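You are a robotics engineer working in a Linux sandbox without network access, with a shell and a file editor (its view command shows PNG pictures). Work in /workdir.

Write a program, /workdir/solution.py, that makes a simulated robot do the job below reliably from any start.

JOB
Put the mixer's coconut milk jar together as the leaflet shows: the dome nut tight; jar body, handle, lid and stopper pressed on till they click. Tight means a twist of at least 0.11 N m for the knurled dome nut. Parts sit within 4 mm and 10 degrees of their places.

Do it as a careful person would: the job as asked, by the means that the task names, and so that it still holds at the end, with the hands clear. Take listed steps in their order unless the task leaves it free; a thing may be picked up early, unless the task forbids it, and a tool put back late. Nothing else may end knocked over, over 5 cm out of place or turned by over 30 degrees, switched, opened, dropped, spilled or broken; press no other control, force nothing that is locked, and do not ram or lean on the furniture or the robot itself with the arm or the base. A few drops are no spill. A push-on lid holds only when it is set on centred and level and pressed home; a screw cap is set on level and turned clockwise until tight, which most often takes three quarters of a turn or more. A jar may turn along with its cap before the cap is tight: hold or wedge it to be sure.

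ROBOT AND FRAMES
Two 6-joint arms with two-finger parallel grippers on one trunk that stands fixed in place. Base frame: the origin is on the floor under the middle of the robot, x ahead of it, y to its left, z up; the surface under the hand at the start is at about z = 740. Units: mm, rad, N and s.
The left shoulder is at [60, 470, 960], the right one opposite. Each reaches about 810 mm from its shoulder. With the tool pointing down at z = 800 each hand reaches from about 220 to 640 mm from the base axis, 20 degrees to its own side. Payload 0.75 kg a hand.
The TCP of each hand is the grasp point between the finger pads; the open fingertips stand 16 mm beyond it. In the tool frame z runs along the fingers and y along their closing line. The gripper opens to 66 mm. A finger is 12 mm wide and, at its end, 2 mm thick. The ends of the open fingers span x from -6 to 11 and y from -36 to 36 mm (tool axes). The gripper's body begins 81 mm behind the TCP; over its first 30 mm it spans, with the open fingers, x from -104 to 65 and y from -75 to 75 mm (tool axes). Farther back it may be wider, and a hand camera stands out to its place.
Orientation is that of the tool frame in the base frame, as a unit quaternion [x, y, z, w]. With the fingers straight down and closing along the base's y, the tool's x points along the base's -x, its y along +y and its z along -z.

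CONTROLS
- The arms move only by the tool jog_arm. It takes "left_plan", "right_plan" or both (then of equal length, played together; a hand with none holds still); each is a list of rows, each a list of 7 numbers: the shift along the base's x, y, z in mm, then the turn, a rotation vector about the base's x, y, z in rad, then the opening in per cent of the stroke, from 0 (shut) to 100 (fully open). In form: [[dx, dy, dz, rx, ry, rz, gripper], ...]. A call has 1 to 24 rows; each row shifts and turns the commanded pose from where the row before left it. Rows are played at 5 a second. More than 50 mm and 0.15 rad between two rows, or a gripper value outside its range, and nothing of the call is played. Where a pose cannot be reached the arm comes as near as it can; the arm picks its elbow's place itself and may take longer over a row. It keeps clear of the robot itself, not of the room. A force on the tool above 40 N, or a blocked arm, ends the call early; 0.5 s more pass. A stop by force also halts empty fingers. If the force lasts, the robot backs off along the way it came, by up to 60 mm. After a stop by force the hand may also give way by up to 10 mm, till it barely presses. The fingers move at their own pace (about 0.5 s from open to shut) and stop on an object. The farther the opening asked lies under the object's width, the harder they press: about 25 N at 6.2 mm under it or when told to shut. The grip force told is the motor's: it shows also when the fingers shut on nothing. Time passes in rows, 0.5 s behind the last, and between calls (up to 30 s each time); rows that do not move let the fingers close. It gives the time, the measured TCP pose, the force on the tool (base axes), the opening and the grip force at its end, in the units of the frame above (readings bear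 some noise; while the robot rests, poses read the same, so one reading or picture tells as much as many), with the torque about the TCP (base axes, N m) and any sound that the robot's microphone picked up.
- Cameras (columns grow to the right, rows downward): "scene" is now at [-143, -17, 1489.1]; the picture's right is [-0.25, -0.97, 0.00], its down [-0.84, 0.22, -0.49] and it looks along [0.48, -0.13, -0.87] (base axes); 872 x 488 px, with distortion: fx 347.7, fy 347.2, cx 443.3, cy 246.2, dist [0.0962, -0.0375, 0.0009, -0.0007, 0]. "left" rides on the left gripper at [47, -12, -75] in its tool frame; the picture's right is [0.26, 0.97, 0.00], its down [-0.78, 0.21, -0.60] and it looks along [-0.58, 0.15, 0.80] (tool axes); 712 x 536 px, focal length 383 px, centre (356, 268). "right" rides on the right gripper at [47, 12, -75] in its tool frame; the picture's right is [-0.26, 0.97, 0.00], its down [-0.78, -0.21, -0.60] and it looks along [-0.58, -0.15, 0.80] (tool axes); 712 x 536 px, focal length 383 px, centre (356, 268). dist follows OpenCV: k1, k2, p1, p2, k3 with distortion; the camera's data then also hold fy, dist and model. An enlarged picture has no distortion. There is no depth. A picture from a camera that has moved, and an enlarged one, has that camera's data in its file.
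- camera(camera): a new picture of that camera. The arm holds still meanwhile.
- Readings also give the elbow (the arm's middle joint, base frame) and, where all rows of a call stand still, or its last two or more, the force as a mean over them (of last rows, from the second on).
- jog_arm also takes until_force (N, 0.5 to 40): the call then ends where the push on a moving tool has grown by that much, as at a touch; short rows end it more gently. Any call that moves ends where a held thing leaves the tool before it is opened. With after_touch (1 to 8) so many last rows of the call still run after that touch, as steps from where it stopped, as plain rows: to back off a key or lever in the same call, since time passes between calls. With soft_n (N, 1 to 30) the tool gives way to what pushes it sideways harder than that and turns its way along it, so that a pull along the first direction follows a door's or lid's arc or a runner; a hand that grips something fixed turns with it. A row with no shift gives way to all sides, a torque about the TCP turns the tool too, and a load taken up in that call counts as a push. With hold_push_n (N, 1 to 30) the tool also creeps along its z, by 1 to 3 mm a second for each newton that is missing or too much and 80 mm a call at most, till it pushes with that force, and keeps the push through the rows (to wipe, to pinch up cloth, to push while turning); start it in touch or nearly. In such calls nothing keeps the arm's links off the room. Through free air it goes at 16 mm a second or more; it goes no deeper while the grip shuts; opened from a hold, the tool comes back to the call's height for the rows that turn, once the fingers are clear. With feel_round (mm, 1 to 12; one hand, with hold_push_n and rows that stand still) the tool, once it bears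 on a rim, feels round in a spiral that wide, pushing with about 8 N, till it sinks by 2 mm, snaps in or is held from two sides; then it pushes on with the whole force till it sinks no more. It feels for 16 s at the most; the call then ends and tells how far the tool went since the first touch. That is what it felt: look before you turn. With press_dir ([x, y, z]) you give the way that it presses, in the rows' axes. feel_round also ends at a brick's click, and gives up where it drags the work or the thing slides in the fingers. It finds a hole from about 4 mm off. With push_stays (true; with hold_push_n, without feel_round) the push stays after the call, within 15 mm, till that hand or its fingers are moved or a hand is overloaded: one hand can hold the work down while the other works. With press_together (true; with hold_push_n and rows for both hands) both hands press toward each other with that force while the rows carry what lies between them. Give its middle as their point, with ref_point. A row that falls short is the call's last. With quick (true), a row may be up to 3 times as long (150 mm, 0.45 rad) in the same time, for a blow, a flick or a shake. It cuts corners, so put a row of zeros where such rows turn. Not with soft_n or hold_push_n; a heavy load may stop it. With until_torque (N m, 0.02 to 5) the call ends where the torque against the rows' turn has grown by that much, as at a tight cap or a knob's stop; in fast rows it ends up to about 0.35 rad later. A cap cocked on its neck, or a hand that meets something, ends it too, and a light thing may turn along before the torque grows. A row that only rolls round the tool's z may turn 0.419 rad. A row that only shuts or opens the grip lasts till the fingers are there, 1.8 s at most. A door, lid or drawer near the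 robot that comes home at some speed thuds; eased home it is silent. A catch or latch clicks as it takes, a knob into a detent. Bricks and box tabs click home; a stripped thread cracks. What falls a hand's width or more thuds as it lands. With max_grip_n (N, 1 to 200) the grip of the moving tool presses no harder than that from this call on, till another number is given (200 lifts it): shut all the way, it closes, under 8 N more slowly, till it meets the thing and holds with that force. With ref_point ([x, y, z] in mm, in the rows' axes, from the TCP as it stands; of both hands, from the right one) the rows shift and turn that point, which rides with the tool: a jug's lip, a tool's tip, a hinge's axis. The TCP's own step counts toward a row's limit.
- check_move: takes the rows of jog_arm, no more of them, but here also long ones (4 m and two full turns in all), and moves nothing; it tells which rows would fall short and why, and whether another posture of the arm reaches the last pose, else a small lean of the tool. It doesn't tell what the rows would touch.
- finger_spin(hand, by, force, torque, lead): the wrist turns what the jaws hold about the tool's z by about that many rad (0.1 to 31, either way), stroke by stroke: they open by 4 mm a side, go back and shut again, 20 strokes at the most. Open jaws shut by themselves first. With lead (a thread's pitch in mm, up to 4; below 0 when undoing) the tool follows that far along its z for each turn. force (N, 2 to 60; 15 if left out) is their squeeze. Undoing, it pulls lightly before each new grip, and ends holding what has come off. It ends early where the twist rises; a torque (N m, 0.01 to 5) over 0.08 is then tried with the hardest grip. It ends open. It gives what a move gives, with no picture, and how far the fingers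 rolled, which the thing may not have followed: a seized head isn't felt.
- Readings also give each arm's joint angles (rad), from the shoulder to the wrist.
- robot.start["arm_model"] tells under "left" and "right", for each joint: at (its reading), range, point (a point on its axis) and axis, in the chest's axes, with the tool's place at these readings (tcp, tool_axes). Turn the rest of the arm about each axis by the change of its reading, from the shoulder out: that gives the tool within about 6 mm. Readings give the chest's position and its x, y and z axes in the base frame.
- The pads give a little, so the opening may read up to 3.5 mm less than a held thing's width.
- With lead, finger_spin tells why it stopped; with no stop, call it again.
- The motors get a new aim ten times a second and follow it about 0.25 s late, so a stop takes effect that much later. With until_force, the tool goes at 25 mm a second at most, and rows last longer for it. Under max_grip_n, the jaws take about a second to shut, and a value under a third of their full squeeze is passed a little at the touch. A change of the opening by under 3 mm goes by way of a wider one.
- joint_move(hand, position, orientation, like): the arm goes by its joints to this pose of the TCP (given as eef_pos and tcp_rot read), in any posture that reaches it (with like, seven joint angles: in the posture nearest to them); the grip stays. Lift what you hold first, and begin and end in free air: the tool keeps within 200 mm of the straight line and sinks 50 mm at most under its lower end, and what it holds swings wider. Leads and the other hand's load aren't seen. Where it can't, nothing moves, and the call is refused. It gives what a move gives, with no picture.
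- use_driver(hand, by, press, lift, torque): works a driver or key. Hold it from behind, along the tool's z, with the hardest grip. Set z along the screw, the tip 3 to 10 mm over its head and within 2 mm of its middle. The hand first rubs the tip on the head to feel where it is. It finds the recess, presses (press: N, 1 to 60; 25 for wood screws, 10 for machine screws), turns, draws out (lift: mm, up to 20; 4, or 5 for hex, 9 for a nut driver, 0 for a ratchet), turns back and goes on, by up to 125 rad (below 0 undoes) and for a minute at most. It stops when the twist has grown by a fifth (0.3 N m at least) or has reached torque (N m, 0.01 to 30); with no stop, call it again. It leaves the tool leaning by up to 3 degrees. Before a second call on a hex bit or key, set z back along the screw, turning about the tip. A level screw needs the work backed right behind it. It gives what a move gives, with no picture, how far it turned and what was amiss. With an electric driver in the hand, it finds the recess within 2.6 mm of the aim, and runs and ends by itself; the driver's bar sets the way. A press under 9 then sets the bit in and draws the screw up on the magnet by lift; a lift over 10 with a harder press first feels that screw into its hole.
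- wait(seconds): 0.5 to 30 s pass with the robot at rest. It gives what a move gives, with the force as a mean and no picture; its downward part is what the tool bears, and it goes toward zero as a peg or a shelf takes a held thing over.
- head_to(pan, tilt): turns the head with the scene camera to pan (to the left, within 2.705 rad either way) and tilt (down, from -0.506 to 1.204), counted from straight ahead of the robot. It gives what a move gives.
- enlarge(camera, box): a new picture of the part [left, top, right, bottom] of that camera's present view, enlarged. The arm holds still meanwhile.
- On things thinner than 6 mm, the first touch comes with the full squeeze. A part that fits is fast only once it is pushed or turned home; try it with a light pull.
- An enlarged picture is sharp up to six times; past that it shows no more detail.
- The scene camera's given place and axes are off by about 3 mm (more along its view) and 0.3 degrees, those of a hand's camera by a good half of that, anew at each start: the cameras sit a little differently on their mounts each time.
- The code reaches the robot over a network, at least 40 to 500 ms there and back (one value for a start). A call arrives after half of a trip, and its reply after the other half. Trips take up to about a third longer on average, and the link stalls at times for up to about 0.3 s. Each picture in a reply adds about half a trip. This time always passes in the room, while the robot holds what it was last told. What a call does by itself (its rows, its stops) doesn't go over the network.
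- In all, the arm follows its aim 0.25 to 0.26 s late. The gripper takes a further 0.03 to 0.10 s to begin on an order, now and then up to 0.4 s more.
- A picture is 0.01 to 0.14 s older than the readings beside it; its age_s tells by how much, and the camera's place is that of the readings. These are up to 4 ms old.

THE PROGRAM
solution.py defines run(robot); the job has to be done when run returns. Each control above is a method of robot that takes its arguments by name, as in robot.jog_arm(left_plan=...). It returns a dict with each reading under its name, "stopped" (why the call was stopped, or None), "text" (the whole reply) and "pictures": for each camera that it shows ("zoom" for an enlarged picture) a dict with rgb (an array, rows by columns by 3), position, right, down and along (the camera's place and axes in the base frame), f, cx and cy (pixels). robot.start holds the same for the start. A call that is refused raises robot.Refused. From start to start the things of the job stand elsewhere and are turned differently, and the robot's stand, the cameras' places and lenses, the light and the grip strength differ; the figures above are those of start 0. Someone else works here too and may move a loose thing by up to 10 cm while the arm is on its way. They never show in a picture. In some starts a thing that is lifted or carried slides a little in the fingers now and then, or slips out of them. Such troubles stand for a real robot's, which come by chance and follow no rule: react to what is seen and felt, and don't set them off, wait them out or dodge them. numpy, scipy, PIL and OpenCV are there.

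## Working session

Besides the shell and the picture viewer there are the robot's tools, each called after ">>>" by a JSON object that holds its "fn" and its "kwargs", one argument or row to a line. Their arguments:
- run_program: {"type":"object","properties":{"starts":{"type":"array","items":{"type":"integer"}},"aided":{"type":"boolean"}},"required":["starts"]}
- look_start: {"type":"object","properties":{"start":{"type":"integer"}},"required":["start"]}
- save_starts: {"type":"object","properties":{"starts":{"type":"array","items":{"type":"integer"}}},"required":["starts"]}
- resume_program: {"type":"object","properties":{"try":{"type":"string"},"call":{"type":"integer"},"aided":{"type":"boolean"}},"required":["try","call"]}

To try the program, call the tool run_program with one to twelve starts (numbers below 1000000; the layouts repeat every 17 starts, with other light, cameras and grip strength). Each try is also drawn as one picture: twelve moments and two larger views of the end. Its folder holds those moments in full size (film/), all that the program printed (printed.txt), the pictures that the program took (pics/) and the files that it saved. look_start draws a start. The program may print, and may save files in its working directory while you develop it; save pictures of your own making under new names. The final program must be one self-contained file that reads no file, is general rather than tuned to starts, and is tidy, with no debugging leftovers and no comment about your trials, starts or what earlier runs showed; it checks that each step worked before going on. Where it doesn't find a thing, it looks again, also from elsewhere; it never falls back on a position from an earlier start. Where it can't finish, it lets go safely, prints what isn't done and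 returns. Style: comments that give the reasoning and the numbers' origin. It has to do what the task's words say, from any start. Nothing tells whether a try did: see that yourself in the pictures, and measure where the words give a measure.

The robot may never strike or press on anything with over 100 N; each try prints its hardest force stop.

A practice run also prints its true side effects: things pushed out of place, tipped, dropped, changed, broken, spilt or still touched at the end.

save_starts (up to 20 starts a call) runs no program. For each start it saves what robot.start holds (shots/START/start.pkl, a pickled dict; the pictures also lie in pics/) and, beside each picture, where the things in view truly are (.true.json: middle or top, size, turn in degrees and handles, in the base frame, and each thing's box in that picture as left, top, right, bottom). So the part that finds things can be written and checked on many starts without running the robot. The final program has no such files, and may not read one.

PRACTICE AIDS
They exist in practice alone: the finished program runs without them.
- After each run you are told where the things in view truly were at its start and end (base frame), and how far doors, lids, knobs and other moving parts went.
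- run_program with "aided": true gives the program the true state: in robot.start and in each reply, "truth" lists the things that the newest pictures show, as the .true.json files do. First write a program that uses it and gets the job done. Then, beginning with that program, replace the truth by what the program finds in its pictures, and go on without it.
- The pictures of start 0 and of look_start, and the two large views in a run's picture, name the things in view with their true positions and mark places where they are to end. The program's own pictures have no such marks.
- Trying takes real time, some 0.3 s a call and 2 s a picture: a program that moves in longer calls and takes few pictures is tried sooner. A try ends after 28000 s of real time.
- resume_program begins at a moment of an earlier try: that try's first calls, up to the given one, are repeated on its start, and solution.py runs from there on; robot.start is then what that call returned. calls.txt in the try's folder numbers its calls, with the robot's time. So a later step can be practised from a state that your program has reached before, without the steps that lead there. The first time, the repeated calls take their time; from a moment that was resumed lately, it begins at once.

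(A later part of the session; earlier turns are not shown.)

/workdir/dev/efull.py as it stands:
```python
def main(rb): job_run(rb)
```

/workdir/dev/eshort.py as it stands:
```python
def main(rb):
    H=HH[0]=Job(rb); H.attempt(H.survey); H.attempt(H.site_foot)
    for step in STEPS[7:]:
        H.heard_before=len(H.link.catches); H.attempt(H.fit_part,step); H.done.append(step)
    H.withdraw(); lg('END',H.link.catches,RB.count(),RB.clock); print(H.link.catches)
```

View /tmp/m.png

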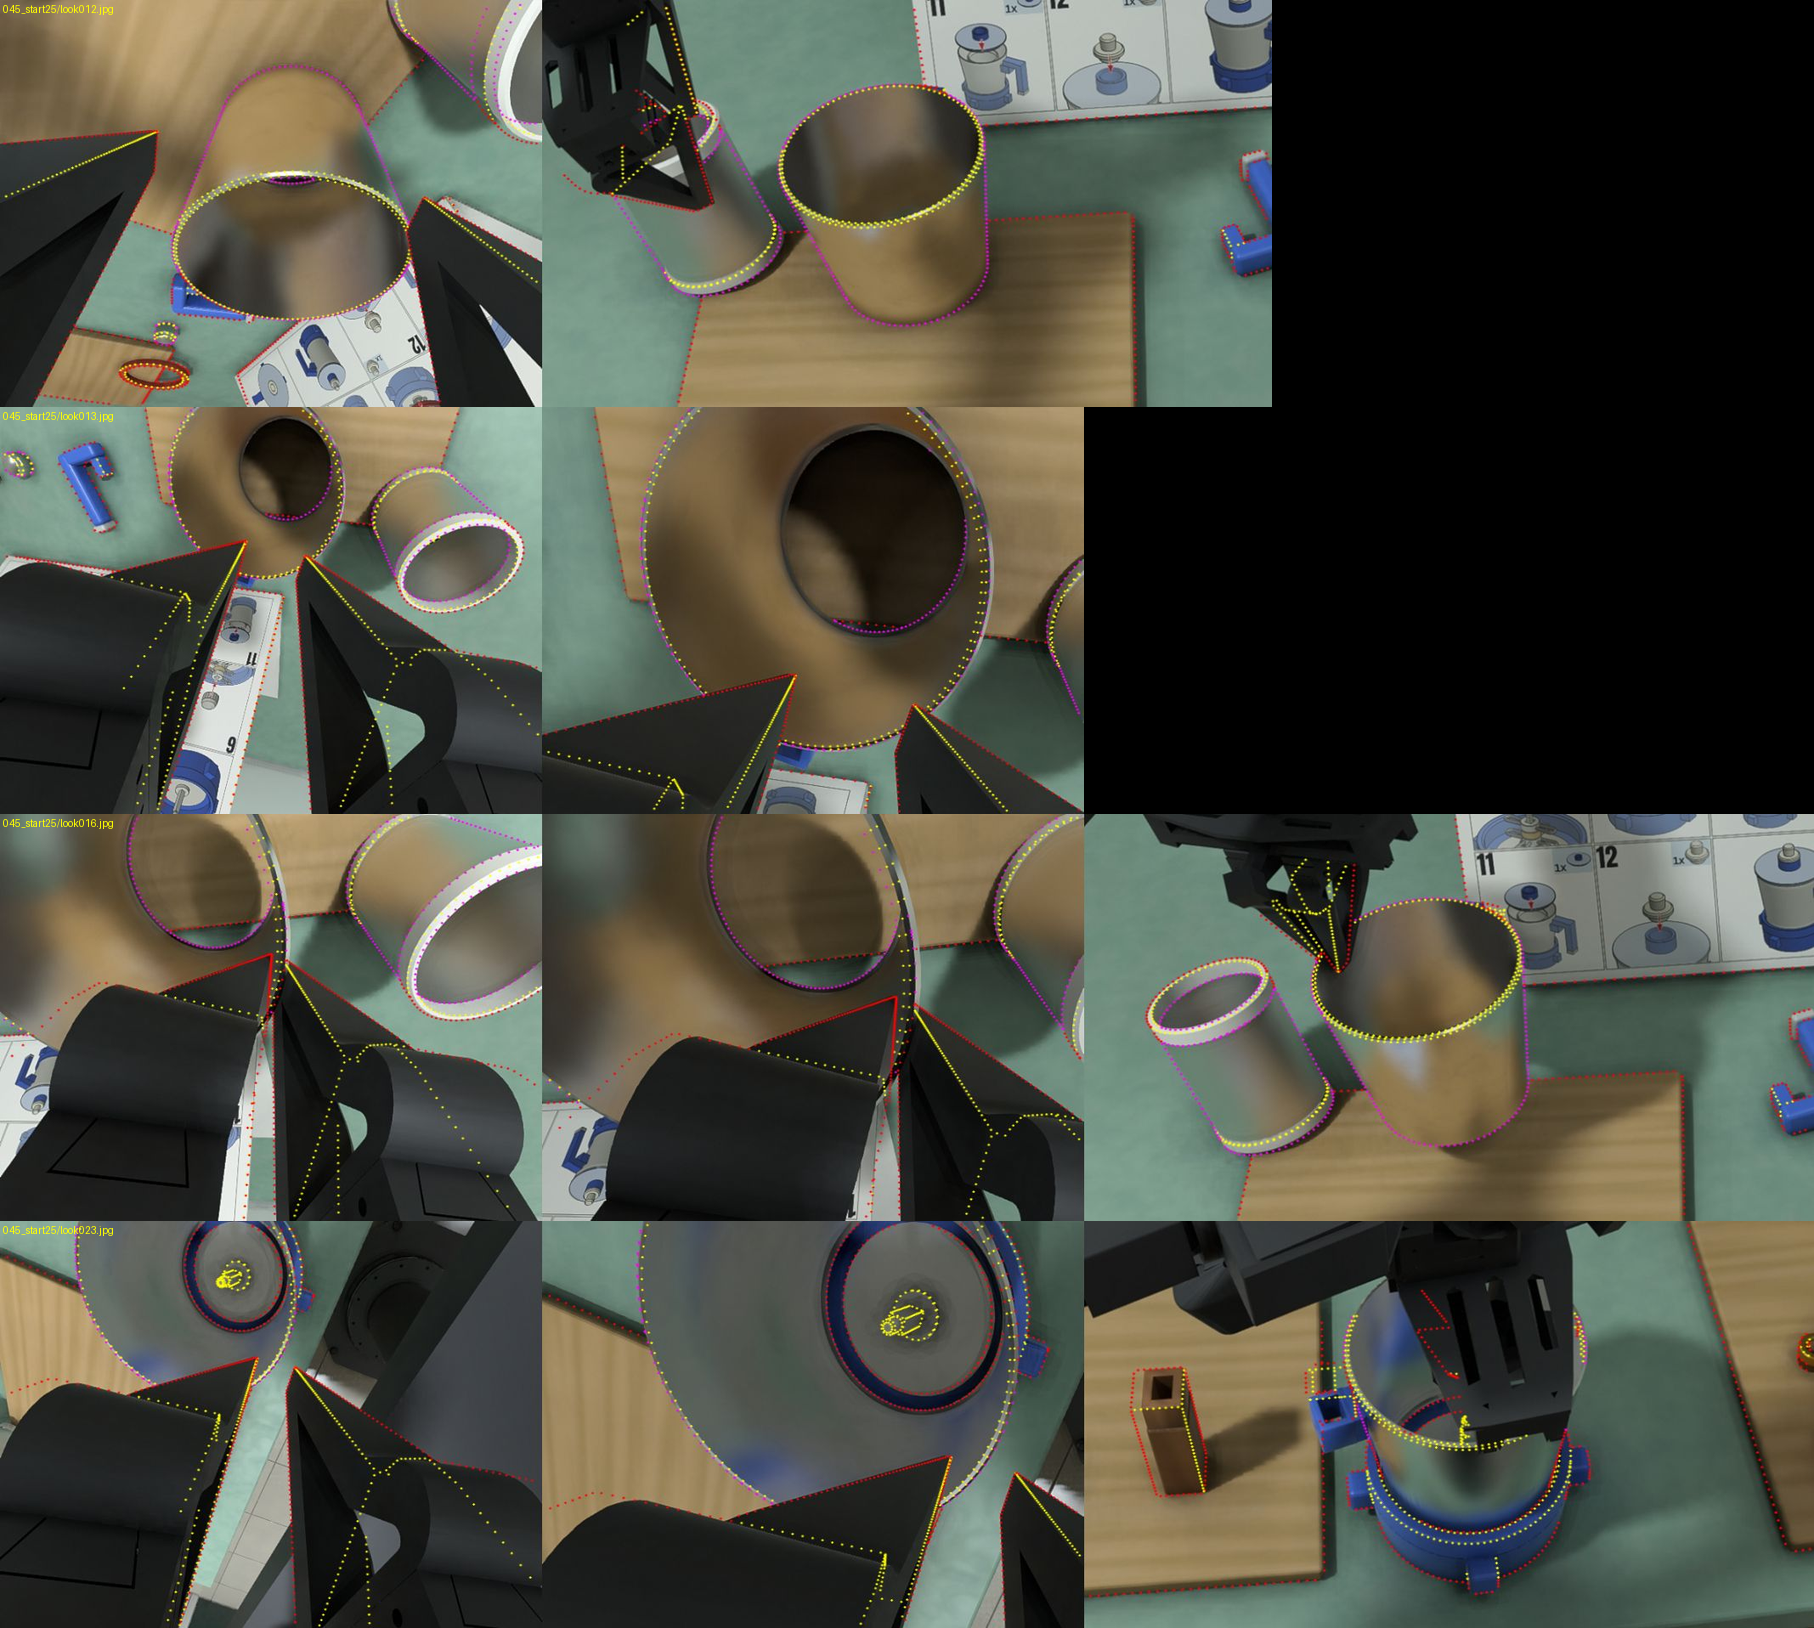

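```bash
cd /workdir/runs; for r in 045_start28 045_start22; do echo == $r; grep -B7 -A3 SETBACK $r/log.txt | cut -c1-230; done; for r in 18 22 28; do echo; grep -E "=====|heard|press|END|MISFIT" 045_start$r/log.txt | cut -c1-60 | tr '\n' ';'; done
```

```text
== 045_start28
SURVEY L1 #12 foot [475. -80. 779.] y88 t0; bush [ 326. -308.  763.] y-80 t0; four-a [ 350. -437.  763.] y-80 t0; spacer [ 390. -296.  763.] y-80 t0; two-ar [ 429. -422.  763.] y-80 t0; nut [ 370. -106.  750.] y-0 t0; gasket [ 579
  L2 #14 r 13.3mm 3.2d | foot 0.81/241 1.5mm 1.7d  
 INSPECT L3 #17 4s foot [474. -81. 779.] y90 t0 -> [474. -81. 779.] y90 t0 ['0.72 t0', '0.72 t0', '0.56 t0']  TRUE r foot [468, -75, 779] y-90.0 t0
 PLAN foot 8.4s cost 7.0 (r 93 0>0 [ 469. -150.])
  L4 #20 r 2.0mm 0.5d | foot 0.54/606 0.6mm 0.0d  
  L5 #22 r 1.2mm 0.4d | foot 0.01/302 0.3mm 0.0d  
SETBACK #22 the foot is not where it was @ ['site_foot', 'fetch', 'take', 'expect']
RECOVER #22
SURVEY L6 #29 foot [ 573. -103.  779.] y-1 t0; bush [ 326. -308.  763.] y-80 t0; four-a [ 350. -437.  763.] y-80 t0; spacer [ 390. -296.  763.] y-80 t0; two-ar [ 429. -423.  763.] y-80 t0; nut [ 369. -106.  750.] y-0 t0; gasket [ 
  L7 #31 r 2.7mm 0.7d | foot 0.78/240 1.6mm 0.2d  
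--
 PLAN stopper 4.8s cost 21.0 (r 882 19>48 [ 281. -169.][0.8 0.  0.6]) (r 645 32>20 [ 467. -151.])
  L92 #395 r 0.3mm 0.1d | stoppe 0.61/397 1.4mm 2.9d  
  L93 #397 r 0.4mm 0.1d | stoppe 0.43/105 0.6mm 0.5d  
  L94 #400 r 0.5mm 0.1d | stoppe 0.47/114 1.3mm 0.2d  
  L95 #408 r 0.0mm 0.0d | stoppe 0.37/369 0.4mm 1.1d  
 TOOK w36.0 q [ 1.16  0.89  1.08 -0.32  1.16 -1.34] inhand [-1.1  0.1  2.6  0.6 -0.7  0.7] [350.   5. 783.] y155 t119  TRUE topper [346, 8, 784] y128.0 t118
  L96 #412 r 3.4mm 0.5d | stoppe 0.33/357 0.3mm 0.7d  
SETBACK #414 the right arm was stopped: out of reach @ ['fit_part', 'put_on', 'fetch', 'set_down', 'line', 'follow', 'play']
RECOVER #414
SURVEY L97 #421 foot [ 468. -150.  779.] y-104 t0; bush [ 323. -307.  763.] y-82 t0; four-a [ 346. -436.  763.] y-80 t0; spacer [ 387. -296.  763.] y-79 t0; two-ar [ 425. -422.  763.] y-80 t0; nut [ 367. -106.  750.] y-0 t0; gaske
===== stopper #421 t612
 PLAN stopper 6.6s cost 20.3 (r 882 3>48 [ 279. -169.][0.8 0.  0.6]) (r 645 32>20 [ 468. -150.])
SETBACK #423 the right arm was stopped: out of reach @ ['fit_part', 'put_on', 'fetch', 'travel', 'follow', 'play']
RECOVER #423
SURVEY L98 #430 foot [ 492. -161.  779.] y-99 t0; bush [ 323. -307.  763.] y-82 t0; four-a [ 346. -436.  763.] y-80 t0; spacer [ 387. -296.  763.] y-79 t0; two-ar [ 425. -422.  763.] y-80 t0; nut [ 367. -106.  750.] y-0 t0; gasket
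===== stopper #430 t633
== 045_start22
===== handle #108 t176
[cp hand call 108]
  L25 #110 l 0.8mm 0.4d | handle 0.06/88 2.8mm 2.7d  
 INSPECT L26 #113 5s handle [562.  71. 767.] y71 t86 -> [576.  48. 765.] y-56 t56 ['0.66 t56', '0.40 t87', '0.27 t171', '0.25 t91']  TRUE handle [576, 51, 762] y-56.0 t48
 PLAN handle 1.4s cost 25.3 (l 21 16>19 [477. 216.][0.9 0.  0.5]) (l 60 21>35 [380.  12.] AIR) (r 17 45>0 [ 333. -108.])
  L27 #116 l 0.3mm 0.1d | handle 0.94/256 11.2mm 7.9d  
  L28 #118 l 0.8mm 0.4d | handle 1.00/95 2.8mm 0.5d  
SETBACK #122 the left arm cannot reach that far @ ['fit_part', 'put_on', 'fetch', 'take', 'line', 'joints_for']
RECOVER #122
SURVEY L29 #131 foot [328. -44. 779.] y0 t0; bush [ 353. -264.  763.] y-86 t0; four-a [ 363. -394.  763.] y-86 t0; spacer [ 418. -259.  763.] y-86 t0; two-ar [ 443. -389.  763.] y-86 t0; nut [ 311. -160.  750.] y-0 t0; gasket [ 52
===== handle #131 t203

===== body #42 t73;  #104 heard: snap [array([ 1.8, -0.9,  5. ])];  press 4 [ 1.8 -0.9  5. ] [373.6  23.2 879.2] w 3.9  TRUE r;  press 1 [-1.7  4.5  2.6] [373.6  23.2 879.2] w 3.9  TRUE r; MISFIT 0.5;===== handle #112 t164; MISFIT 2.1;  #195 heard: snap [];  press 4 [ 2.3 -1.6  9.7] [ 386.9 -103.9  895.4] w 0.1  TRU;  press 1 [-4.3 -5.   2.2] [ 386.7 -104.1  895.5] w 0.1  TRU; MISFIT 1.3;===== lid #201 t264; MISFIT 2.1;  press 4 [0.8 0.3 9.5] [389.1 -29.8 923.7] w 31.0  TRUE r b;  press 8 [ 5.2  5.3 15.9] [389.1 -29.7 923.5] w 31.0  TRUE ;  #269 heard: snap [];  press 12 [ 5.2  4.7 19.2] [389.  -29.6 922.9] w 31.0  TRUE;  press 1 [-3.7 -3.9  4.7] [388.8 -29.6 922.9] w 31.0  TRUE ; MISFIT 1.3;===== stopper #275 t356; MISFIT 1.7;  #351 heard: snap [];  press 4 [-3.  -4.8  4.4] [385.1 -29.7 944.2] w 0.0  TRUE a;  press 1 [-5.3 -6.7  3.3] [385.3 -29.6 944.2] w 0.0  TRUE a; MISFIT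 0.7;END [1, 1, 1, 1] 359 469.6;
===== body #42 t78;  press 4 [0.5 0.8 3.5] [315.3  11.7 881.8] w 3.4  TRUE r fo;  #100 heard: snap [array([-2.7,  7.1,  7.4])];  press 8 [-2.7  7.1  7.4] [315.9  12.  881.2] w 3.4  TRUE r;  press 1 [0.1 1.8 1.3] [316.   12.  881.2] w 3.4  TRUE r fo; MISFIT 0.5;===== handle #108 t176;===== handle #131 t203; MISFIT 2.1;  #246 heard: snap [];  press 4 [ 3.5  0.5 10.7] [ 336.  -117.6  894.5] w 0.1  TRU;  press 1 [-0.4 -1.4  4.8] [ 335.9 -117.7  894.6] w 0.1  TRU; MISFIT 1.3;===== lid #252 t347; MISFIT 3.0;  press 4 [-3.1 -6.   6.8] [331.  -41.8 922.4] w 31.2  TRUE ;  press 8 [-1.1 -0.2 13.6] [331.1 -41.7 922.3] w 31.2  TRUE ;  #312 heard: snap [];  press 12 [-0.3 -1.6 15.6] [330.9 -41.8 921.3] w 30.9  TRUE;  press 1 [1.  1.8 7.9] [330.9 -41.7 921.4] w 30.9  TRUE r b; MISFIT 2.2;===== stopper #318 t429; MISFIT 1.7;  #360 heard: snap [];  press 4 [-1.3 -0.4  8.8] [329.2 -40.2 943.9] w 0.0  TRUE a;  press 8 [ 1.1  1.8 15. ] [329.2 -40.1 943.8] w 0.0  TRUE a;  press 12 [-3.7 -3.2 14.8] [329.2 -40.3 943.8] w 0.0  TRUE ;  press 16 [ 0.   2.3 21. ] [329.3 -40.3 943.7] w 0.0  TRUE ;  press 20 [-3.7 -4.5 21.8] [329.2 -40.5 943.8] w 0.0  TRUE ;  press 24 [-0.5  2.7 28.6] [329.4 -40.4 943.7] w 0.0  TRUE ;  press 1 [-0.7 -1.5  6.9] [329.2 -40.  944. ] w 0.0  TRUE a; MISFIT 0.7;END [1, 1, 1, 1] 373 494.6;
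===== body #59 t111;  #144 heard: snap [array([-0.3, -1. ,  5.6])];  press 4 [-0.3 -1.   5.6] [ 509.7 -191.   878.7] w 3.8  TRU;  press 1 [2.  0.2 4.7] [ 509.6 -190.5  878.9] w 3.8  TRUE r; MISFIT 1.2;===== handle #152 t283;  #251 heard: snap [array([-1.8, -1.4, -0.2])]; MISFIT 1.5;===== lid #257 t408; MISFIT 3.4;  press 4 [-2.5 -2.5  7.1] [ 469.  -149.6  922.5] w 30.9  TR;  press 8 [ 2.2  1.8 12. ] [ 469.  -149.7  922.3] w 30.9  TR;  #353 heard: snap [];  press 12 [ 4.9  3.4 17.3] [ 468.8 -149.6  921.2] w 31.1  T;  press 1 [3.4 2.2 9.7] [ 468.9 -149.3  921.6] w 31.2  TRUE ; MISFIT 1.4;===== stopper #359 t527;===== stopper #421 t612;===== stopper #430 t633; MISFIT 1.7;  #490 heard: snap [];  press 4 [ 4.9  3.3 10.5] [ 492.6 -161.1  943.5] w 0.1  TRU;  press 1 [-3.4 -2.   4.4] [ 492.4 -161.3  943.6] w 0.1  TRU; MISFIT 0.7;END [1, 1, 1, 1] 497 730.0;
```

```bash
cd /workdir/dev; wc -l s*.py harness.py x2.py efull.py eshort.py; cat s80_job.py
```

```text
   113 s10_geom.py
   164 s20_solids.py
    74 s30_kin.py
   260 s40_vision.py
   104 s42_parts.py
   262 s45_scene.py
   178 s50_arm.py
    87 s55_link.py
   371 s60_plan.py
   288 s70_work.py
   333 s80_job.py
    62 sfit.py
     2 sub.py
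     5 sv.py
    48 harness.py
    87 x2.py
     1 efull.py
     5 eshort.py
  2444 total


# ---------------------------------------------------------------------------
# The job, in the leaflet's order.
# ---------------------------------------------------------------------------
class Step:
    """One part to be fitted: its point tip goes to the point at on the part it sits on.

    catches are the heights over that seat where it may catch on something, each
    with the play it has there; it is let go at the height stop. It fits in so
    many ways round (0: in any). touch is where the fingertips press it home or
    turn it, and how far apart they stand to begin with.
    """

    def __init__(self, name, on, at, catches, ways=0, stop=-1.5, touch=None, tip=(0, 0, 0)):
        self.name, self.on, self.catches, self.ways, self.stop, self.touch = name, on, catches, ways, stop, touch
        self.at, self.tip = np.array(at, float), np.array(tip, float)


def on_spindle(name, height, ways=0):
    """The spindle's stud ends 78 mm over the foot's base and its square shank at 66.3 mm; a square hole takes it 3 mm lower."""
    return Step(name, "foot", (0, 0, height), [(78 - height, 1.4), ((63.3 if ways else 66.3) - height, 1.0)], ways)


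STEPS = (
    on_spindle("bush", 33.5), on_spindle("four-armed beater", 42.6, 4), on_spindle("spacer", 50.8), on_spindle("two-armed beater", 59, 4),
    # The nut's thread takes 6 mm over its seat.
    Step("nut", "foot", (0, 0, 67), [(11, 1.0)], stop=3.5, touch=((0, 0, 6), 39)),
    # No finger fits between the gasket and the foot's wall: it is let go just inside the wall and sinks home.
    Step("gasket", "foot", (0, 0, 30), [(16, 1.2)], stop=12.5),
    Step("sleeve", "foot", (0, 0, 30.8), [(34, 3.0), (7.2, 1.4)]),
    Step("body", "foot", (0, 0, 38), [(91, 3.0), (8, 1.4)], ways=4, stop=0.5),
    Step("handle", "body", (70.4, 0, 67.8), [(17.9, 0.6)], ways=1, stop=2, touch=((7, 0, 86), 0), tip=(6, 0, 54.5)),
    Step("lid", "body", (0, 0, 96.3), [(8.7, 1.4)], stop=1, touch=((0, 0, 30), 31)),
    Step("stopper", "lid", (0, 0, 19.6), [(10.4, 1.0)], stop=1, touch=((0, 0, 32), 0)),
)
NUT, BODY, HANDLE, STOPPER, CLICKING = STEPS[4], STEPS[7], STEPS[8], STEPS[10], STEPS[7:]
# A part is in its seat within so many mm, and near enough to be pressed or turned home within so many.
SEATED, NEARLY = 3.5, 7.0
# The job asks for 0.11 N m; the rest covers the reading's noise.
TIGHT = 0.14
# Where to aim next, in units of the play, when a part catches.
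PECKS = ((0, 0), (0, 0), (1, 0), (-1, 0), (0, 1), (0, -1), (1.4, 1.4), (-1.4, -1.4), (1.4, -1.4), (-1.4, 1.4))


class Job(Handler):
    def __init__(self, robot):
        super().__init__(robot)
        self.foot, self.site, self.done = self.scene["foot"], np.zeros(3), []
        # For each step that has got so far, the seat that its part was brought to, in the foot's frame.
        self.brought = {}
        # How many catches had been heard when the present step began.
        self.heard_before = 0

    def seat(self, step, yaw=None):
        """A part's pose when fitted, turned by yaw from the part it sits on; by default as near as may be to its present turn."""
        base = self.scene[step.on].world()
        if yaw is None:
            yaw = yaw_of(self.scene[step.name].world()) - yaw_of(base)
            yaw -= wrap(yaw, 2 * np.pi / step.ways) if step.ways else 0
        R = rot(EZ * (yaw_of(base) + yaw))
        return pose(apply(base, step.at) - R @ step.tip, R)

    def goals(self, step):
        """The poses in which a hand may let go of a part."""
        ways = step.ways or 24
        return [shifted(self.seat(step, 2 * np.pi * k / ways), EZ * max(step.stop - 1, 0)) for k in range(ways)]

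    def offset(self, step):
        """Where a part's tip is, from its seat."""
        return apply(self.scene[step.name].world(), step.tip) - apply(self.scene[step.on].world(), step.at)

    def site_foot(self):
        """The nut needs an upright hand over the foot, and the other hand has to reach it, too. Move it if it stands ill."""
        scene, foot = self.scene, self.foot
        if foot.pose is None:
            self.inspect(foot)
        group, here = scene.group(foot), foot.world()
        if norm(here[:3, 3] - self.site) < 30 and not self.holding():
            return
        sites, spare = free_sites(scene, 66, group)
        sites = np.vstack([sites, here[:3, 3]])
        spare = np.r_[spare, np.linalg.norm(Room(scene, group).points[:, :2] - here[:2, 3], axis=1).min() - 66]
        right, left = (np.linalg.norm((sites - shoulder(side))[:, :2], axis=1) for side in (1, -1))
        # An upright hand works well up to 540 mm from its shoulder; rolling, it sweeps a circle of 120 mm.
        costs = left + 5 * np.maximum(right - 540, 0) + 2 * np.maximum(25 - spare, 0)
        # Handle and stopper are taken when the jar stands tall: its radius and half a hand's width come to 140 mm.
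        for name, room, weight in (("leaflet", 150, 5), ("handle", 140, 2), ("stopper", 120, 1)):
            if scene[name].pose is not None:
                costs += weight * np.maximum(room - cKDTree(scene[name].cloud()[:, :2]).query(sites[:, :2])[0], 0)
        costs[-1] += 1000 * (self.holding() or here[2, 2] < np.cos(2 * DEG) or here[0, 3] < scene.edge + 66) - 45
        if costs.argmin() < len(sites) - 1:
            site = sites[costs.argmin()]
            self.set_down(self.fetch(foot, lambda: [pose(site, R) for R in turns(EZ, np.arange(24) * 15 * DEG)], fitting=False))
        self.inspect(foot)
        self.site = foot.pose[:3, 3]

    def body_turn_costs(self):
        """The body may sit four ways round: what each would cost when the handle is to go on."""
        body, handle = self.scene["body"], self.scene["handle"]
        if handle.pose is None:
            return 0.0
        saved, costs = (body.pose, body.rides_with), []
        for seat in self.goals(BODY):
            body.pose, body.rides_with = seat, None
            try:
                costs.append(Planner(self.scene, self.arms, handle).plan(self.goals(HANDLE))[1])
            except Setback:
                costs.append(np.inf)
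        body.pose, body.rides_with = saved
        return np.minimum(np.array(costs), 60) - min(*costs, 60)

    def watch(self, arm, step):
        """Look at the held part and where it is to go; tells its height over its seat."""
        self.expect(self.check_hold(arm), self.scene[step.on])
        return self.offset(step)[2]

    def insert(self, arm, step):
        """Lower the held part past each place where it may catch. If it does, lift it and aim again."""
        part = self.scene[step.name]

        def tool_at(height, aside=(0, 0)):
            # A beater that catches may also be turned amiss.
            turn = 8 * DEG * (aside[0] + aside[1]) * ("beater" in step.name)
            return self.tool_for(arm, moved(self.seat(step), np.array([*aside, height, 0, 0, turn])))

        height = self.watch(arm, step)
        for catch, play in step.catches:
            for number, peck in enumerate(PECKS):
                if number or height > catch + 9:
                    arm.line(tool_at(catch + 6), pace=12)
                    height = self.watch(arm, step)
                for _ in range(2):
                    tip, goal = apply(inv(arm.tool) @ part.world(), step.tip), tool_at(height, play * np.array(peck))
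                    if norm((apply(goal, tip) - apply(arm.tool, tip))[:2]) < 0.5 * play:
                        break
                    self.aim(arm, goal, tip, 0.4 * play)
                    height = self.watch(arm, step)
                arm.line(tool_at(max(catch - 7, step.stop), play * np.array(peck)), pace=3, free=False)
                height = self.watch(arm, step)
                if height < catch - 2.5:
                    break
            else:
                raise Setback("the %s catches on its way down" % step.name)
        if height > step.stop + 1.5:
            arm.line(tool_at(step.stop), pace=5, free=False)

    def press_home(self, arm):
        """Bear down harder and harder till a catch is heard to take, or to give. They take at 5 to 15 N."""
        # The body's rim and the handle lie outside the base they stand on, and a push
        # straight down would tip them. It leans towards the jar's axis, by up to 1 in 3.
        inward = (self.foot.world()[:3, 3] - apply(arm.tool, PAD)) * [1, 1, 0]
        way, force, heard = inward / max(3 * norm(inward), 150) - EZ, 0, len(self.link.catches)
        while force < 24 and len(self.link.catches) == heard:
            force += 4
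            arm.press(way, force - 4, force)
        arm.press(way, force, 1)

    def hover(self, step):
        """Bring a hand's fingertips level over the spot where they work on a part; gives the arm, and its pose for each height over that."""
        part, (spot, opening) = self.scene[step.name], step.touch
        arm, q = upright_over(self.scene, self.arms, apply(part.world(), spot) + EZ * 25, opening)
        arm.opening, R = opening, forward(arm.side, q)[:3, :3]

        def above(height):
            return pose(apply(part.world(), spot) + EZ * height - R @ PAD, R)

        self.travel(arm, raised(arm.side, q, 30))
        self.expect(self.look(arm, close=part, head=True), part)
        arm.line(above(18 if step is NUT else 12))
        return arm, above

    def push_home(self, step):
        """Press a part home with the fingertips alone, since a grip can pry it loose again; gives the arm that did it."""
        arm, above = self.hover(step)
        self.expect(self.look(arm), self.scene[step.name])
        self.aim(arm, above(12), PAD, 1.0)
        arm.line(above(0), pace=4, free=False)
        self.press_home(arm)
        self.back_off(arm)
        return arm

    def tighten(self, arm):
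        """Run the nut down, nearly a turn with each grip, till the twist has risen."""
        foot, (spot, opening), idle = self.foot, NUT.touch, []
        pad = np.array([0.5, 0, PAD[2]])
        for stroke in range(14):
            if arm.hold is None:
                # With open fingers the twist that is read is the wrist's own friction.
                idle.append(arm.roll(-2.9 * arm.side, -2.7 * arm.side))
                self.expect(self.look(arm, seek=foot), foot)
                R = turn_between(arm.tool[:3, 2], -EZ) @ arm.tool[:3, :3]
                self.aim(arm, pose(apply(foot.world(), NUT.at + spot) - R @ pad, R), pad, 1.0)
                arm.grip(0)
            else:
                self.attach(NUT, 5)
                arm.hold, self.scene["nut"].spread = None, spread((0.3, 0.3, 1), 0.5)
            # The first 4 strokes cannot reach the seat. After them, bearing down keeps the foot from turning along too soon.
            before, push = apply(arm.tool, pad), 3 if stroke < 4 else max(10, 1.3 * stroke)
            twist = arm.roll(2.8 * arm.side, force=push)
            foot.pose = shifted(foot.pose, (apply(arm.tool, pad) - before) * [1, 1, 0])
            arm.follow([arm.q], free=False)
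            arm.grip(opening)
            if stroke >= 4 and twist - np.median(idle) > TIGHT:
                self.back_off(arm)
                # Once the nut is tight, the foot turns along.
                self.look(arm, close=foot, seek=foot, head=True)
                return self.scene.find_turn(foot, self.pictures, self.hands())
        raise Setback("the nut does not come tight")

    def attach(self, step, height=0.0):
        """Take a part to be so high over the seat that it was brought to."""
        part = self.scene[step.name]
        part.pose, part.rides_with, part.spread = shifted(self.brought[step], EZ * height), self.foot, spread(0.7, 1)

    def misfit(self, arm, step):
        """Look for a part in its seat, and where it may have caught over it. Tells how many mm it is off; inf if it is not on the jar."""
        part = self.scene[step.name]
        before = None if part.pose is None else part.world()
        self.attach(step)
        part.spread = spread((1.5, 1.5, 4), 4)
        share = self.look(arm, close=part, head=True).get(part, (0, 0))[0]
        if share < part.least_share + 0.2:
            starts = [shifted(self.brought[step], EZ * height) @ pose(R=rot(EZ * turn * DEG))
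                      for height in [5] + [catch for catch, _ in step.catches] for turn in ((0, -20, 20) if step.ways == 4 else (0,))]
            if self.reconsider(part, starts, self.pictures[::2]):
                share = self.look(arm, close=part, head=True).get(part, (0, 0))[0]
        if share < 0.7 * part.least_share:
            part.pose, part.rides_with = before, None
            return np.inf
        part.spread = spread(0.7, 1)
        # The tilt is counted so that 7 degrees weigh as much as 3.5 mm.
        return max(norm(self.offset(step)), 0.5 * angle_between(part.world()[:3, 2], EZ) / DEG)

    def clicked(self, step):
        catches = self.link.catches
        return step in CLICKING and (sum(catches) > 0 if step is BODY else 1 in catches[self.heard_before:])

    def put_on(self, step, seen):
        """Fetch a part and lower it into its seat; gives the arm that did it."""
        part = self.scene[step.name]
        if seen:
            part.ride_with(None)
        costs = self.body_turn_costs() if step is BODY else 0.0
        arm = self.fetch(part, lambda: self.goals(step), costs, seen=seen).arm
        self.brought[step] = inv(self.foot.world()) @ self.seat(step)
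        self.insert(arm, step)
        if step is BODY and not self.clicked(step):
            self.press_home(arm)
        if step is not NUT:
            self.let_go(arm)
        return arm

    def fit_part(self, step):
        # An earlier try may have left the part on the jar.
        left_on, misfit = step in self.brought and not self.holding(), np.inf
        if left_on or self.foot.pose is None:
            arm = self.inspect(self.foot)
            misfit = self.misfit(arm, step) if left_on else np.inf
        # What has clicked must stay, and so must the nut on its thread: to take it again would lift the whole jar.
        if self.clicked(step) and left_on:
            self.attach(step)
        elif misfit > (NEARLY if step.touch else SEATED) or step is BODY:
            arm = self.put_on(step, np.isfinite(misfit))
        elif step is NUT:
            arm, _ = self.hover(step)
        if step is NUT:
            self.tighten(arm)
        elif step.touch:
            if not self.clicked(step) and self.misfit(arm, step) > NEARLY:
                raise Setback("the %s is not in its seat" % step.name)
            self.attach(step, 0 if self.clicked(step) else 2)
            # A catch lower down that has come loose is pressed home again along with this one.
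            for _ in range(3):
                if sum(self.link.catches) <= CLICKING.index(step):
                    arm = self.push_home(step)
        if self.misfit(arm, step) > SEATED:
            if not self.clicked(step):
                raise Setback("the %s is not in its seat" % step.name)
            self.attach(step)
        if step in CLICKING and not self.clicked(step):
            raise Setback("the %s does not click home" % step.name)

    def attempt(self, action, *arguments):
        """Carry out an action; after a setback, see anew what lies where and try again, up to five times."""
        for number in range(6):
            try:
                if number:
                    self.recover()
                return action(*arguments)
            except (Setback, np.linalg.LinAlgError) as setback:
                print(setback)
        raise Setback("too many setbacks")

    def work(self):
        self.attempt(self.survey)
        for step in STEPS:
            # Till the gasket is in, the foot can be taken by its wall.
            if len(self.done) <= 5:
                self.attempt(self.site_foot)
            self.heard_before = len(self.link.catches)
            self.attempt(self.fit_part, step)
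            self.done.append(step)
        # A push on the stopper reaches every catch but the handle's.
        for step in (STOPPER, HANDLE):
            if sum(self.link.catches) < len(CLICKING):
                self.attempt(self.push_home, step)

    def withdraw(self):
        """Set down whatever a hand still holds, and take both hands away."""
        for arm in self.arms:
            if arm.hold is not None:
                part = arm.hold.part
                goals = np.concatenate(Planner(self.scene, self.arms, part).rests())
                self.set_down(self.fetch(part, lambda: goals, fitting=False))
        for arm in self.arms:
            self.park(arm)


def run(robot):
    job = Job(robot)
    for stage in (job.work, lambda: job.attempt(job.withdraw)):
        try:
            stage()
        except Setback as setback:
            print("Giving up:", setback)
    missing = [step.name for step in STEPS if step not in job.done]
    if missing:
        print("Not done: these parts are not fitted:", ", ".join(missing))
    elif sum(job.link.catches) < len(CLICKING):
        print("Not done: a catch has come loose and does not take again.")
    else:
        print("The jar is put together.")
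```

```bash
cd /workdir/dev; cat s70_work.py
```

```text
# ---------------------------------------------------------------------------
# Handling: look, take, carry, set down.
# ---------------------------------------------------------------------------
# The stretch of table on which the things may lie, and the head's pan and tilt that show it.
WORK_AREA = np.array([(x, y, z) for x in (200, 730) for y in (-700, 460) for z in (TABLE_Z, TABLE_Z + 120)])
HEAD_PAN, HEAD_TILT = -0.13, 0.85


def swivel(camera, picture, shift):
    """Turn a camera so that what it should see moves by shift pixels."""
    camera.pose = camera.pose @ pose(R=rot(np.array([shift[1], -shift[0], 0]) / picture.f))


def ball(centre, radius):
    return centre + radius * np.vstack([np.eye(3), -np.eye(3)])


class Handler:
    def __init__(self, robot):
        self.link, self.scene = Link(robot), Scene()
        self.arms = self.link.arms
        self.link.turn_head(HEAD_PAN, HEAD_TILT)

    # ----- looking

    def holding(self):
        return any(arm.hold for arm in self.arms)

    def hands(self):
        return [thing for arm in self.arms for thing in arm.solids()]

    def align_head(self, picture):
        """The hands' pictures have the last word on where things are: fit the head's own place to them."""
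        head, hiding = self.link.head, self.scene.known() + self.hands()
        fixed = [part for part in self.scene.known() if isinstance(part.carriers()[-1], Part) and part.name != "leaflet"]
        if fixed:
            swivel(head, picture, best_shift(picture, fixed, hiding, 0.012 * picture.f)[0])
            fit([picture], fixed, hiding, {head: (head.pose, spread(4, 0.1))}, (8, 5, 3))

    def survey(self):
        """With both hands out of the way, find out from the head what lies where."""
        for arm in self.arms:
            self.park(arm)
        picture = self.link.mosaic(WORK_AREA, (3, 2))
        self.align_head(picture)
        self.scene.survey(picture)

    def look(self, arm, close=None, seek=None, head=False):
        """Fit the hand's pose and all things in view to its camera's picture; tells how well each agrees.

        close is a part to enlarge as well (with head, also from there); seek one that may be 14 mm off.
        """
        scene, camera = self.scene, arm.camera
        pictures = [self.link.picture(arm)]
        if close is not None:
            pictures.append(self.link.close_up(arm, close.centre() + 1.25 * (close.cloud() - close.centre())))
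        wide, prior = pictures[0], arm.camera_prior()
        things, hiding = scene.known(), scene.known() + self.hands()
        variances = np.diag(prior[1])
        doubt = 2.2 * wide.f * np.sqrt(variances[3:].max() + variances[:3].max() / 200 ** 2)
        if doubt > 14:
            swivel(camera, wide, best_shift(wide, [t for t in things if camera not in t.carriers()], hiding, min(doubt, 60))[0])
        counts = np.bincount(Edges(wide, things, hiding).owner, minlength=len(things))
        if head:
            pictures.append(self.link.close_up(None, ball(close.centre(), close.radius + 30)))
            self.align_head(pictures[-1])
            counts += np.bincount(Edges(pictures[-1], things, hiding).owner, minlength=len(things))
        things = [thing for thing, count in zip(things, counts) if count > 3 or thing is seek]
        priors = {c: (c.pose, c.spread) for thing in things for c in thing.carriers() if isinstance(c, Part)}
        priors[camera] = prior
        shares, spreads = fit([wide], things, hiding, priors, (30, 20, 12, 7, 4, 3) if doubt > 14 else (14, 8, 4, 3))
        if seek is not None:
            middle = seek.centre()
            shift, _ = best_shift(wide, scene.group(seek), hiding, 14 * wide.f / norm(middle - camera.pose[:3, 3]))
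            found = shifted(seek.world(), wide.point_at(wide.pixel_of(middle) + shift, middle[2]) - middle)
            self.reconsider(seek, [seek.pose @ inv(seek.world()) @ found], pictures, 0.03)
            priors[seek] = (seek.pose, seek.spread)
        if head:
            priors[self.link.head] = (self.link.head.pose, spread(2, 0.05))
        if seek is not None or close is not None:
            shares, spreads = fit(pictures, things, hiding, priors, (16, 10, 6, 4, 3) if head else (8, 5, 3))
        arm.learn(prior, spreads[camera])
        self.pictures = pictures
        return shares

    def reconsider(self, part, starts, pictures, lead=0.12):
        """Fit a part from its pose and from some others; tells whether one of those agreed better by lead, and was taken."""
        results = []
        for part.pose in [part.pose] + starts:
            shares, _ = fit(pictures, self.scene.group(part), self.scene.known() + self.hands(),
                            {part: (part.pose, part.spread)}, (14, 8, 4, 3))
            results.append((overall(shares) + lead * (not results), part.pose))
        part.pose = max(results, key=lambda result: result[0])[1]
        return part.pose is not results[0][1]

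    @staticmethod
    def expect(shares, part):
        """Raise a setback if enough of a part should show, and does not."""
        share, count = shares.get(part, (1, 0))
        if count > 12 and share < 0.7 * part.least_share:
            raise Setback("the %s is not where it was" % part.name)

    def colours(self, picture, wide, without):
        colours = Colours(picture, wide)
        for thing in self.scene.known() + self.hands():
            if without not in thing.carriers():
                colours.explain(thing)
        return colours

    def view(self, target, distance, without=()):
        """Bring an empty hand's camera to bear on a point; gives that arm."""
        arm, q = viewpoint(self.scene, [arm for arm in self.arms if arm.hold is None], target, distance, without)
        arm.opening = STROKE
        self.travel(arm, q)
        self.look(arm)
        return arm

    def inspect(self, part):
        """From the head alone it is hard to tell how a part lies: judge that anew, from close by as well. Gives the arm that looked."""
        if part.pose is None:
            self.hunt(part)
        place = part.centre()
        arm = self.view(place, 165 + part.radius, self.scene.group(part))
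        around = ball(place, 1.2 * part.radius + 18)
        wide, near, far = self.link.picture(arm), self.link.close_up(arm, around), self.link.close_up(None, around)
        self.align_head(far)
        self.scene.search(part, self.colours(near, wide, part), far, self.hands())
        if part.pose is None:
            part.refuted.append(place)
            raise Setback("the %s is not where it was" % part.name)
        part.refuted = []
        return arm

    def hunt(self, part):
        """The head cannot see a part: look for it with the hands' cameras, all over the table."""
        for y, x in ((y, x) for y in (-120, 80, -320, 260, -520) for x in (540, 340)):
            try:
                wide = self.link.picture(self.view(np.array([x, y, TABLE_Z]), 330))
            except Setback:
                continue
            self.scene.search(part, self.colours(wide, wide, part), hands=self.hands())
            if part.pose is not None:
                return
        raise Setback("the %s is nowhere to be seen" % part.name)

    # ----- moving

    def park(self, arm):
        """Take a hand out of the other's way and out of the head camera's view."""
        goal = inverse(arm.side, pose([340, -490 * arm.side - 30, 1060], TOOL_DOWN))
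        if np.abs(arm.q - goal)[:3].max() > 0.1:
            arm.follow(plan_route(self.scene, arm, goal))

    def travel(self, arm, goal):
        for other in self.arms:
            if other is not arm:
                self.park(other)
        arm.follow(plan_route(self.scene, arm, goal))

    @staticmethod
    def aim(arm, goal, point, tolerance):
        """Bring a point of the tool frame to within tolerance mm of its place, seen from above."""
        for _ in range(4):
            here = apply(arm.tool, point)
            miss, turn = apply(goal, point) - here, rotvec(inv(arm.tool) @ goal)
            if norm(miss[:2]) > 3.5 or abs(miss[2]) > 2.5 or norm(turn[:2]) > 2.5 * DEG:
                arm.line(goal)
            elif norm(miss[:2]) > tolerance or abs(turn[2]) > 1.5 * DEG:
                arm.nudge(here, miss, turn[2])
            else:
                break

    def take(self, move):
        """Take a part from where it lies, or from the other hand."""
        arm, part = move.arm, move.part
        giver = next((other for other in self.arms if other.hold), None)

        def above(height):
            return backed(part.world() @ move.grip, height)

        arm.opening = move.opening
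        if giver:
            self.check_hold(giver)
            # Each hand's pose has an error of its own.
            part.spread = spread(5, 4)
            arm.follow(plan_route(self.scene, arm, arm.joints_for(above(85))))
        else:
            part.pose = move.start
            self.travel(arm, facing(arm.side, raised(arm.side, arm.joints_for(above(40)), 70), part.centre()))
        self.expect(self.look(arm, close=part, seek=part), part)
        arm.line(above(30))
        self.expect(self.look(arm), part)
        self.aim(arm, above(30), PAD, 1.5)
        arm.line(above(0), pace=12)
        self.expect(self.look(arm), part)
        self.aim(arm, above(0), PAD, 0.8)
        arm.grip(0)
        # The pads give, and the body's flaring wall reads wider than it is.
        if not max(move.width - 4, 0.7) < arm.width < move.width + 5:
            arm.grip(move.opening)
            self.back_off(arm)
            raise Setback("the fingers missed the " + part.name)
        part.ride_with(arm.camera)
        # It may slide a little in the pads, and swivel about them.
        from_pad = lever(part.pose[:3, 3] - apply(inv(arm.mount), PAD))
        part.spread, arm.hold = from_pad @ spread(1.5, 2.5) @ from_pad.T, move
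        if giver:
            giver.hold = None
            giver.grip(giver.width + 18)
            giver.line(backed(giver.tool, 70), pace=15)
        else:
            arm.line(shifted(arm.tool, EZ * move.lift), pace=15)
        self.check_hold(arm)

    def check_hold(self, arm):
        """Measure how a part sits in the fingers; if it has slid, try its likely new places."""
        part = arm.hold.part
        # The hand's own camera sees too little of these to tell their tilt.
        before, head = part.pose, part.name in ("body", "handle", "lid")
        shares = self.look(arm, close=part, head=head)
        if shares.get(part, (0, 0))[0] < part.least_share + 0.2:
            pad = inv(arm.mount) @ pose(PAD)
            slides = [pose((x, 0, z), rot(EY * turn * DEG)) for x in (-5, 0, 5) for z in (-5, 0, 5) for turn in (-12, 0, 12)]
            if self.reconsider(part, [pad @ slide @ inv(pad) @ before for slide in slides], self.pictures[::2]):
                shares = self.look(arm, close=part, head=head)
        self.expect(shares, part)
        return shares

    @staticmethod
    def tool_for(arm, goal):
        """The tool pose that puts the held part at the goal pose."""
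        return goal @ inv(arm.hold.part.world()) @ arm.tool

    def let_go(self, arm):
        """Ease off any push, open the fingers a little and draw them back."""
        move = arm.hold
        arm.follow([arm.q], free=False)
        move.part.ride_with(None)
        arm.hold = None
        arm.grip(move.release)
        self.back_off(arm)

    @staticmethod
    def back_off(arm):
        arm.line(backed(arm.tool, 30), pace=15)
        arm.follow(arm.swing(arm.q, raised(arm.side, arm.q, 40)))

    def set_down(self, move):
        arm, part = move.arm, move.part
        self.check_hold(arm)
        arm.line(self.tool_for(arm, shifted(move.goal, -EZ * 1.5)), pace=6, free=False)
        self.let_go(arm)
        self.scene.settle(part, arm.camera.pose[:3, 3])

    def fetch(self, part, goals, goal_costs=0.0, fitting=True, seen=False):
        """Get a part in hand and over one of the goals, setting it down for a new grip where need be; gives the last Move."""
        for _ in range(7):
            if not (seen or self.holding() or self.scene.is_pegged(part)):
                self.inspect(part)
            moves, seen = Planner(self.scene, self.arms, part).plan(goals(), goal_costs, fitting)[0], False
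            for move in moves:
                if move.arm.hold:
                    move.arm.hold = move
                else:
                    self.take(move)
                self.travel(move.arm, move.arm.joints_for(self.tool_for(move.arm, shifted(move.goal, EZ * move.drop))))
                if move.final:
                    return move
                if not move.in_air:
                    self.set_down(move)
                    break
        raise Setback("the %s will not lie so that a hand can take it" % part.name)

    def recover(self):
        """After a setback: get the hands clear, then see anew what lies where."""
        for arm in self.arms:
            if arm.hold is not None and arm.width < max(arm.hold.width - 6, 0.7):
                arm.hold.part.pose = arm.hold.part.rides_with = arm.hold = None
            if arm.hold is not None:
                part = arm.hold.part
                rise = Room(self.scene, self.scene.group(part)).rise_to_clear(part.cloud()) + 15
                if rise > 5:
                    arm.line(shifted(arm.tool, EZ * rise), pace=10)
            elif min(Room(self.scene).clearance(arm.tool, hand_shape(arm.width))) < 18:
                if arm.opening < arm.width - 1:
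                    arm.grip(min(arm.width + 12, STROKE))
                self.back_off(arm)
        self.survey()
```

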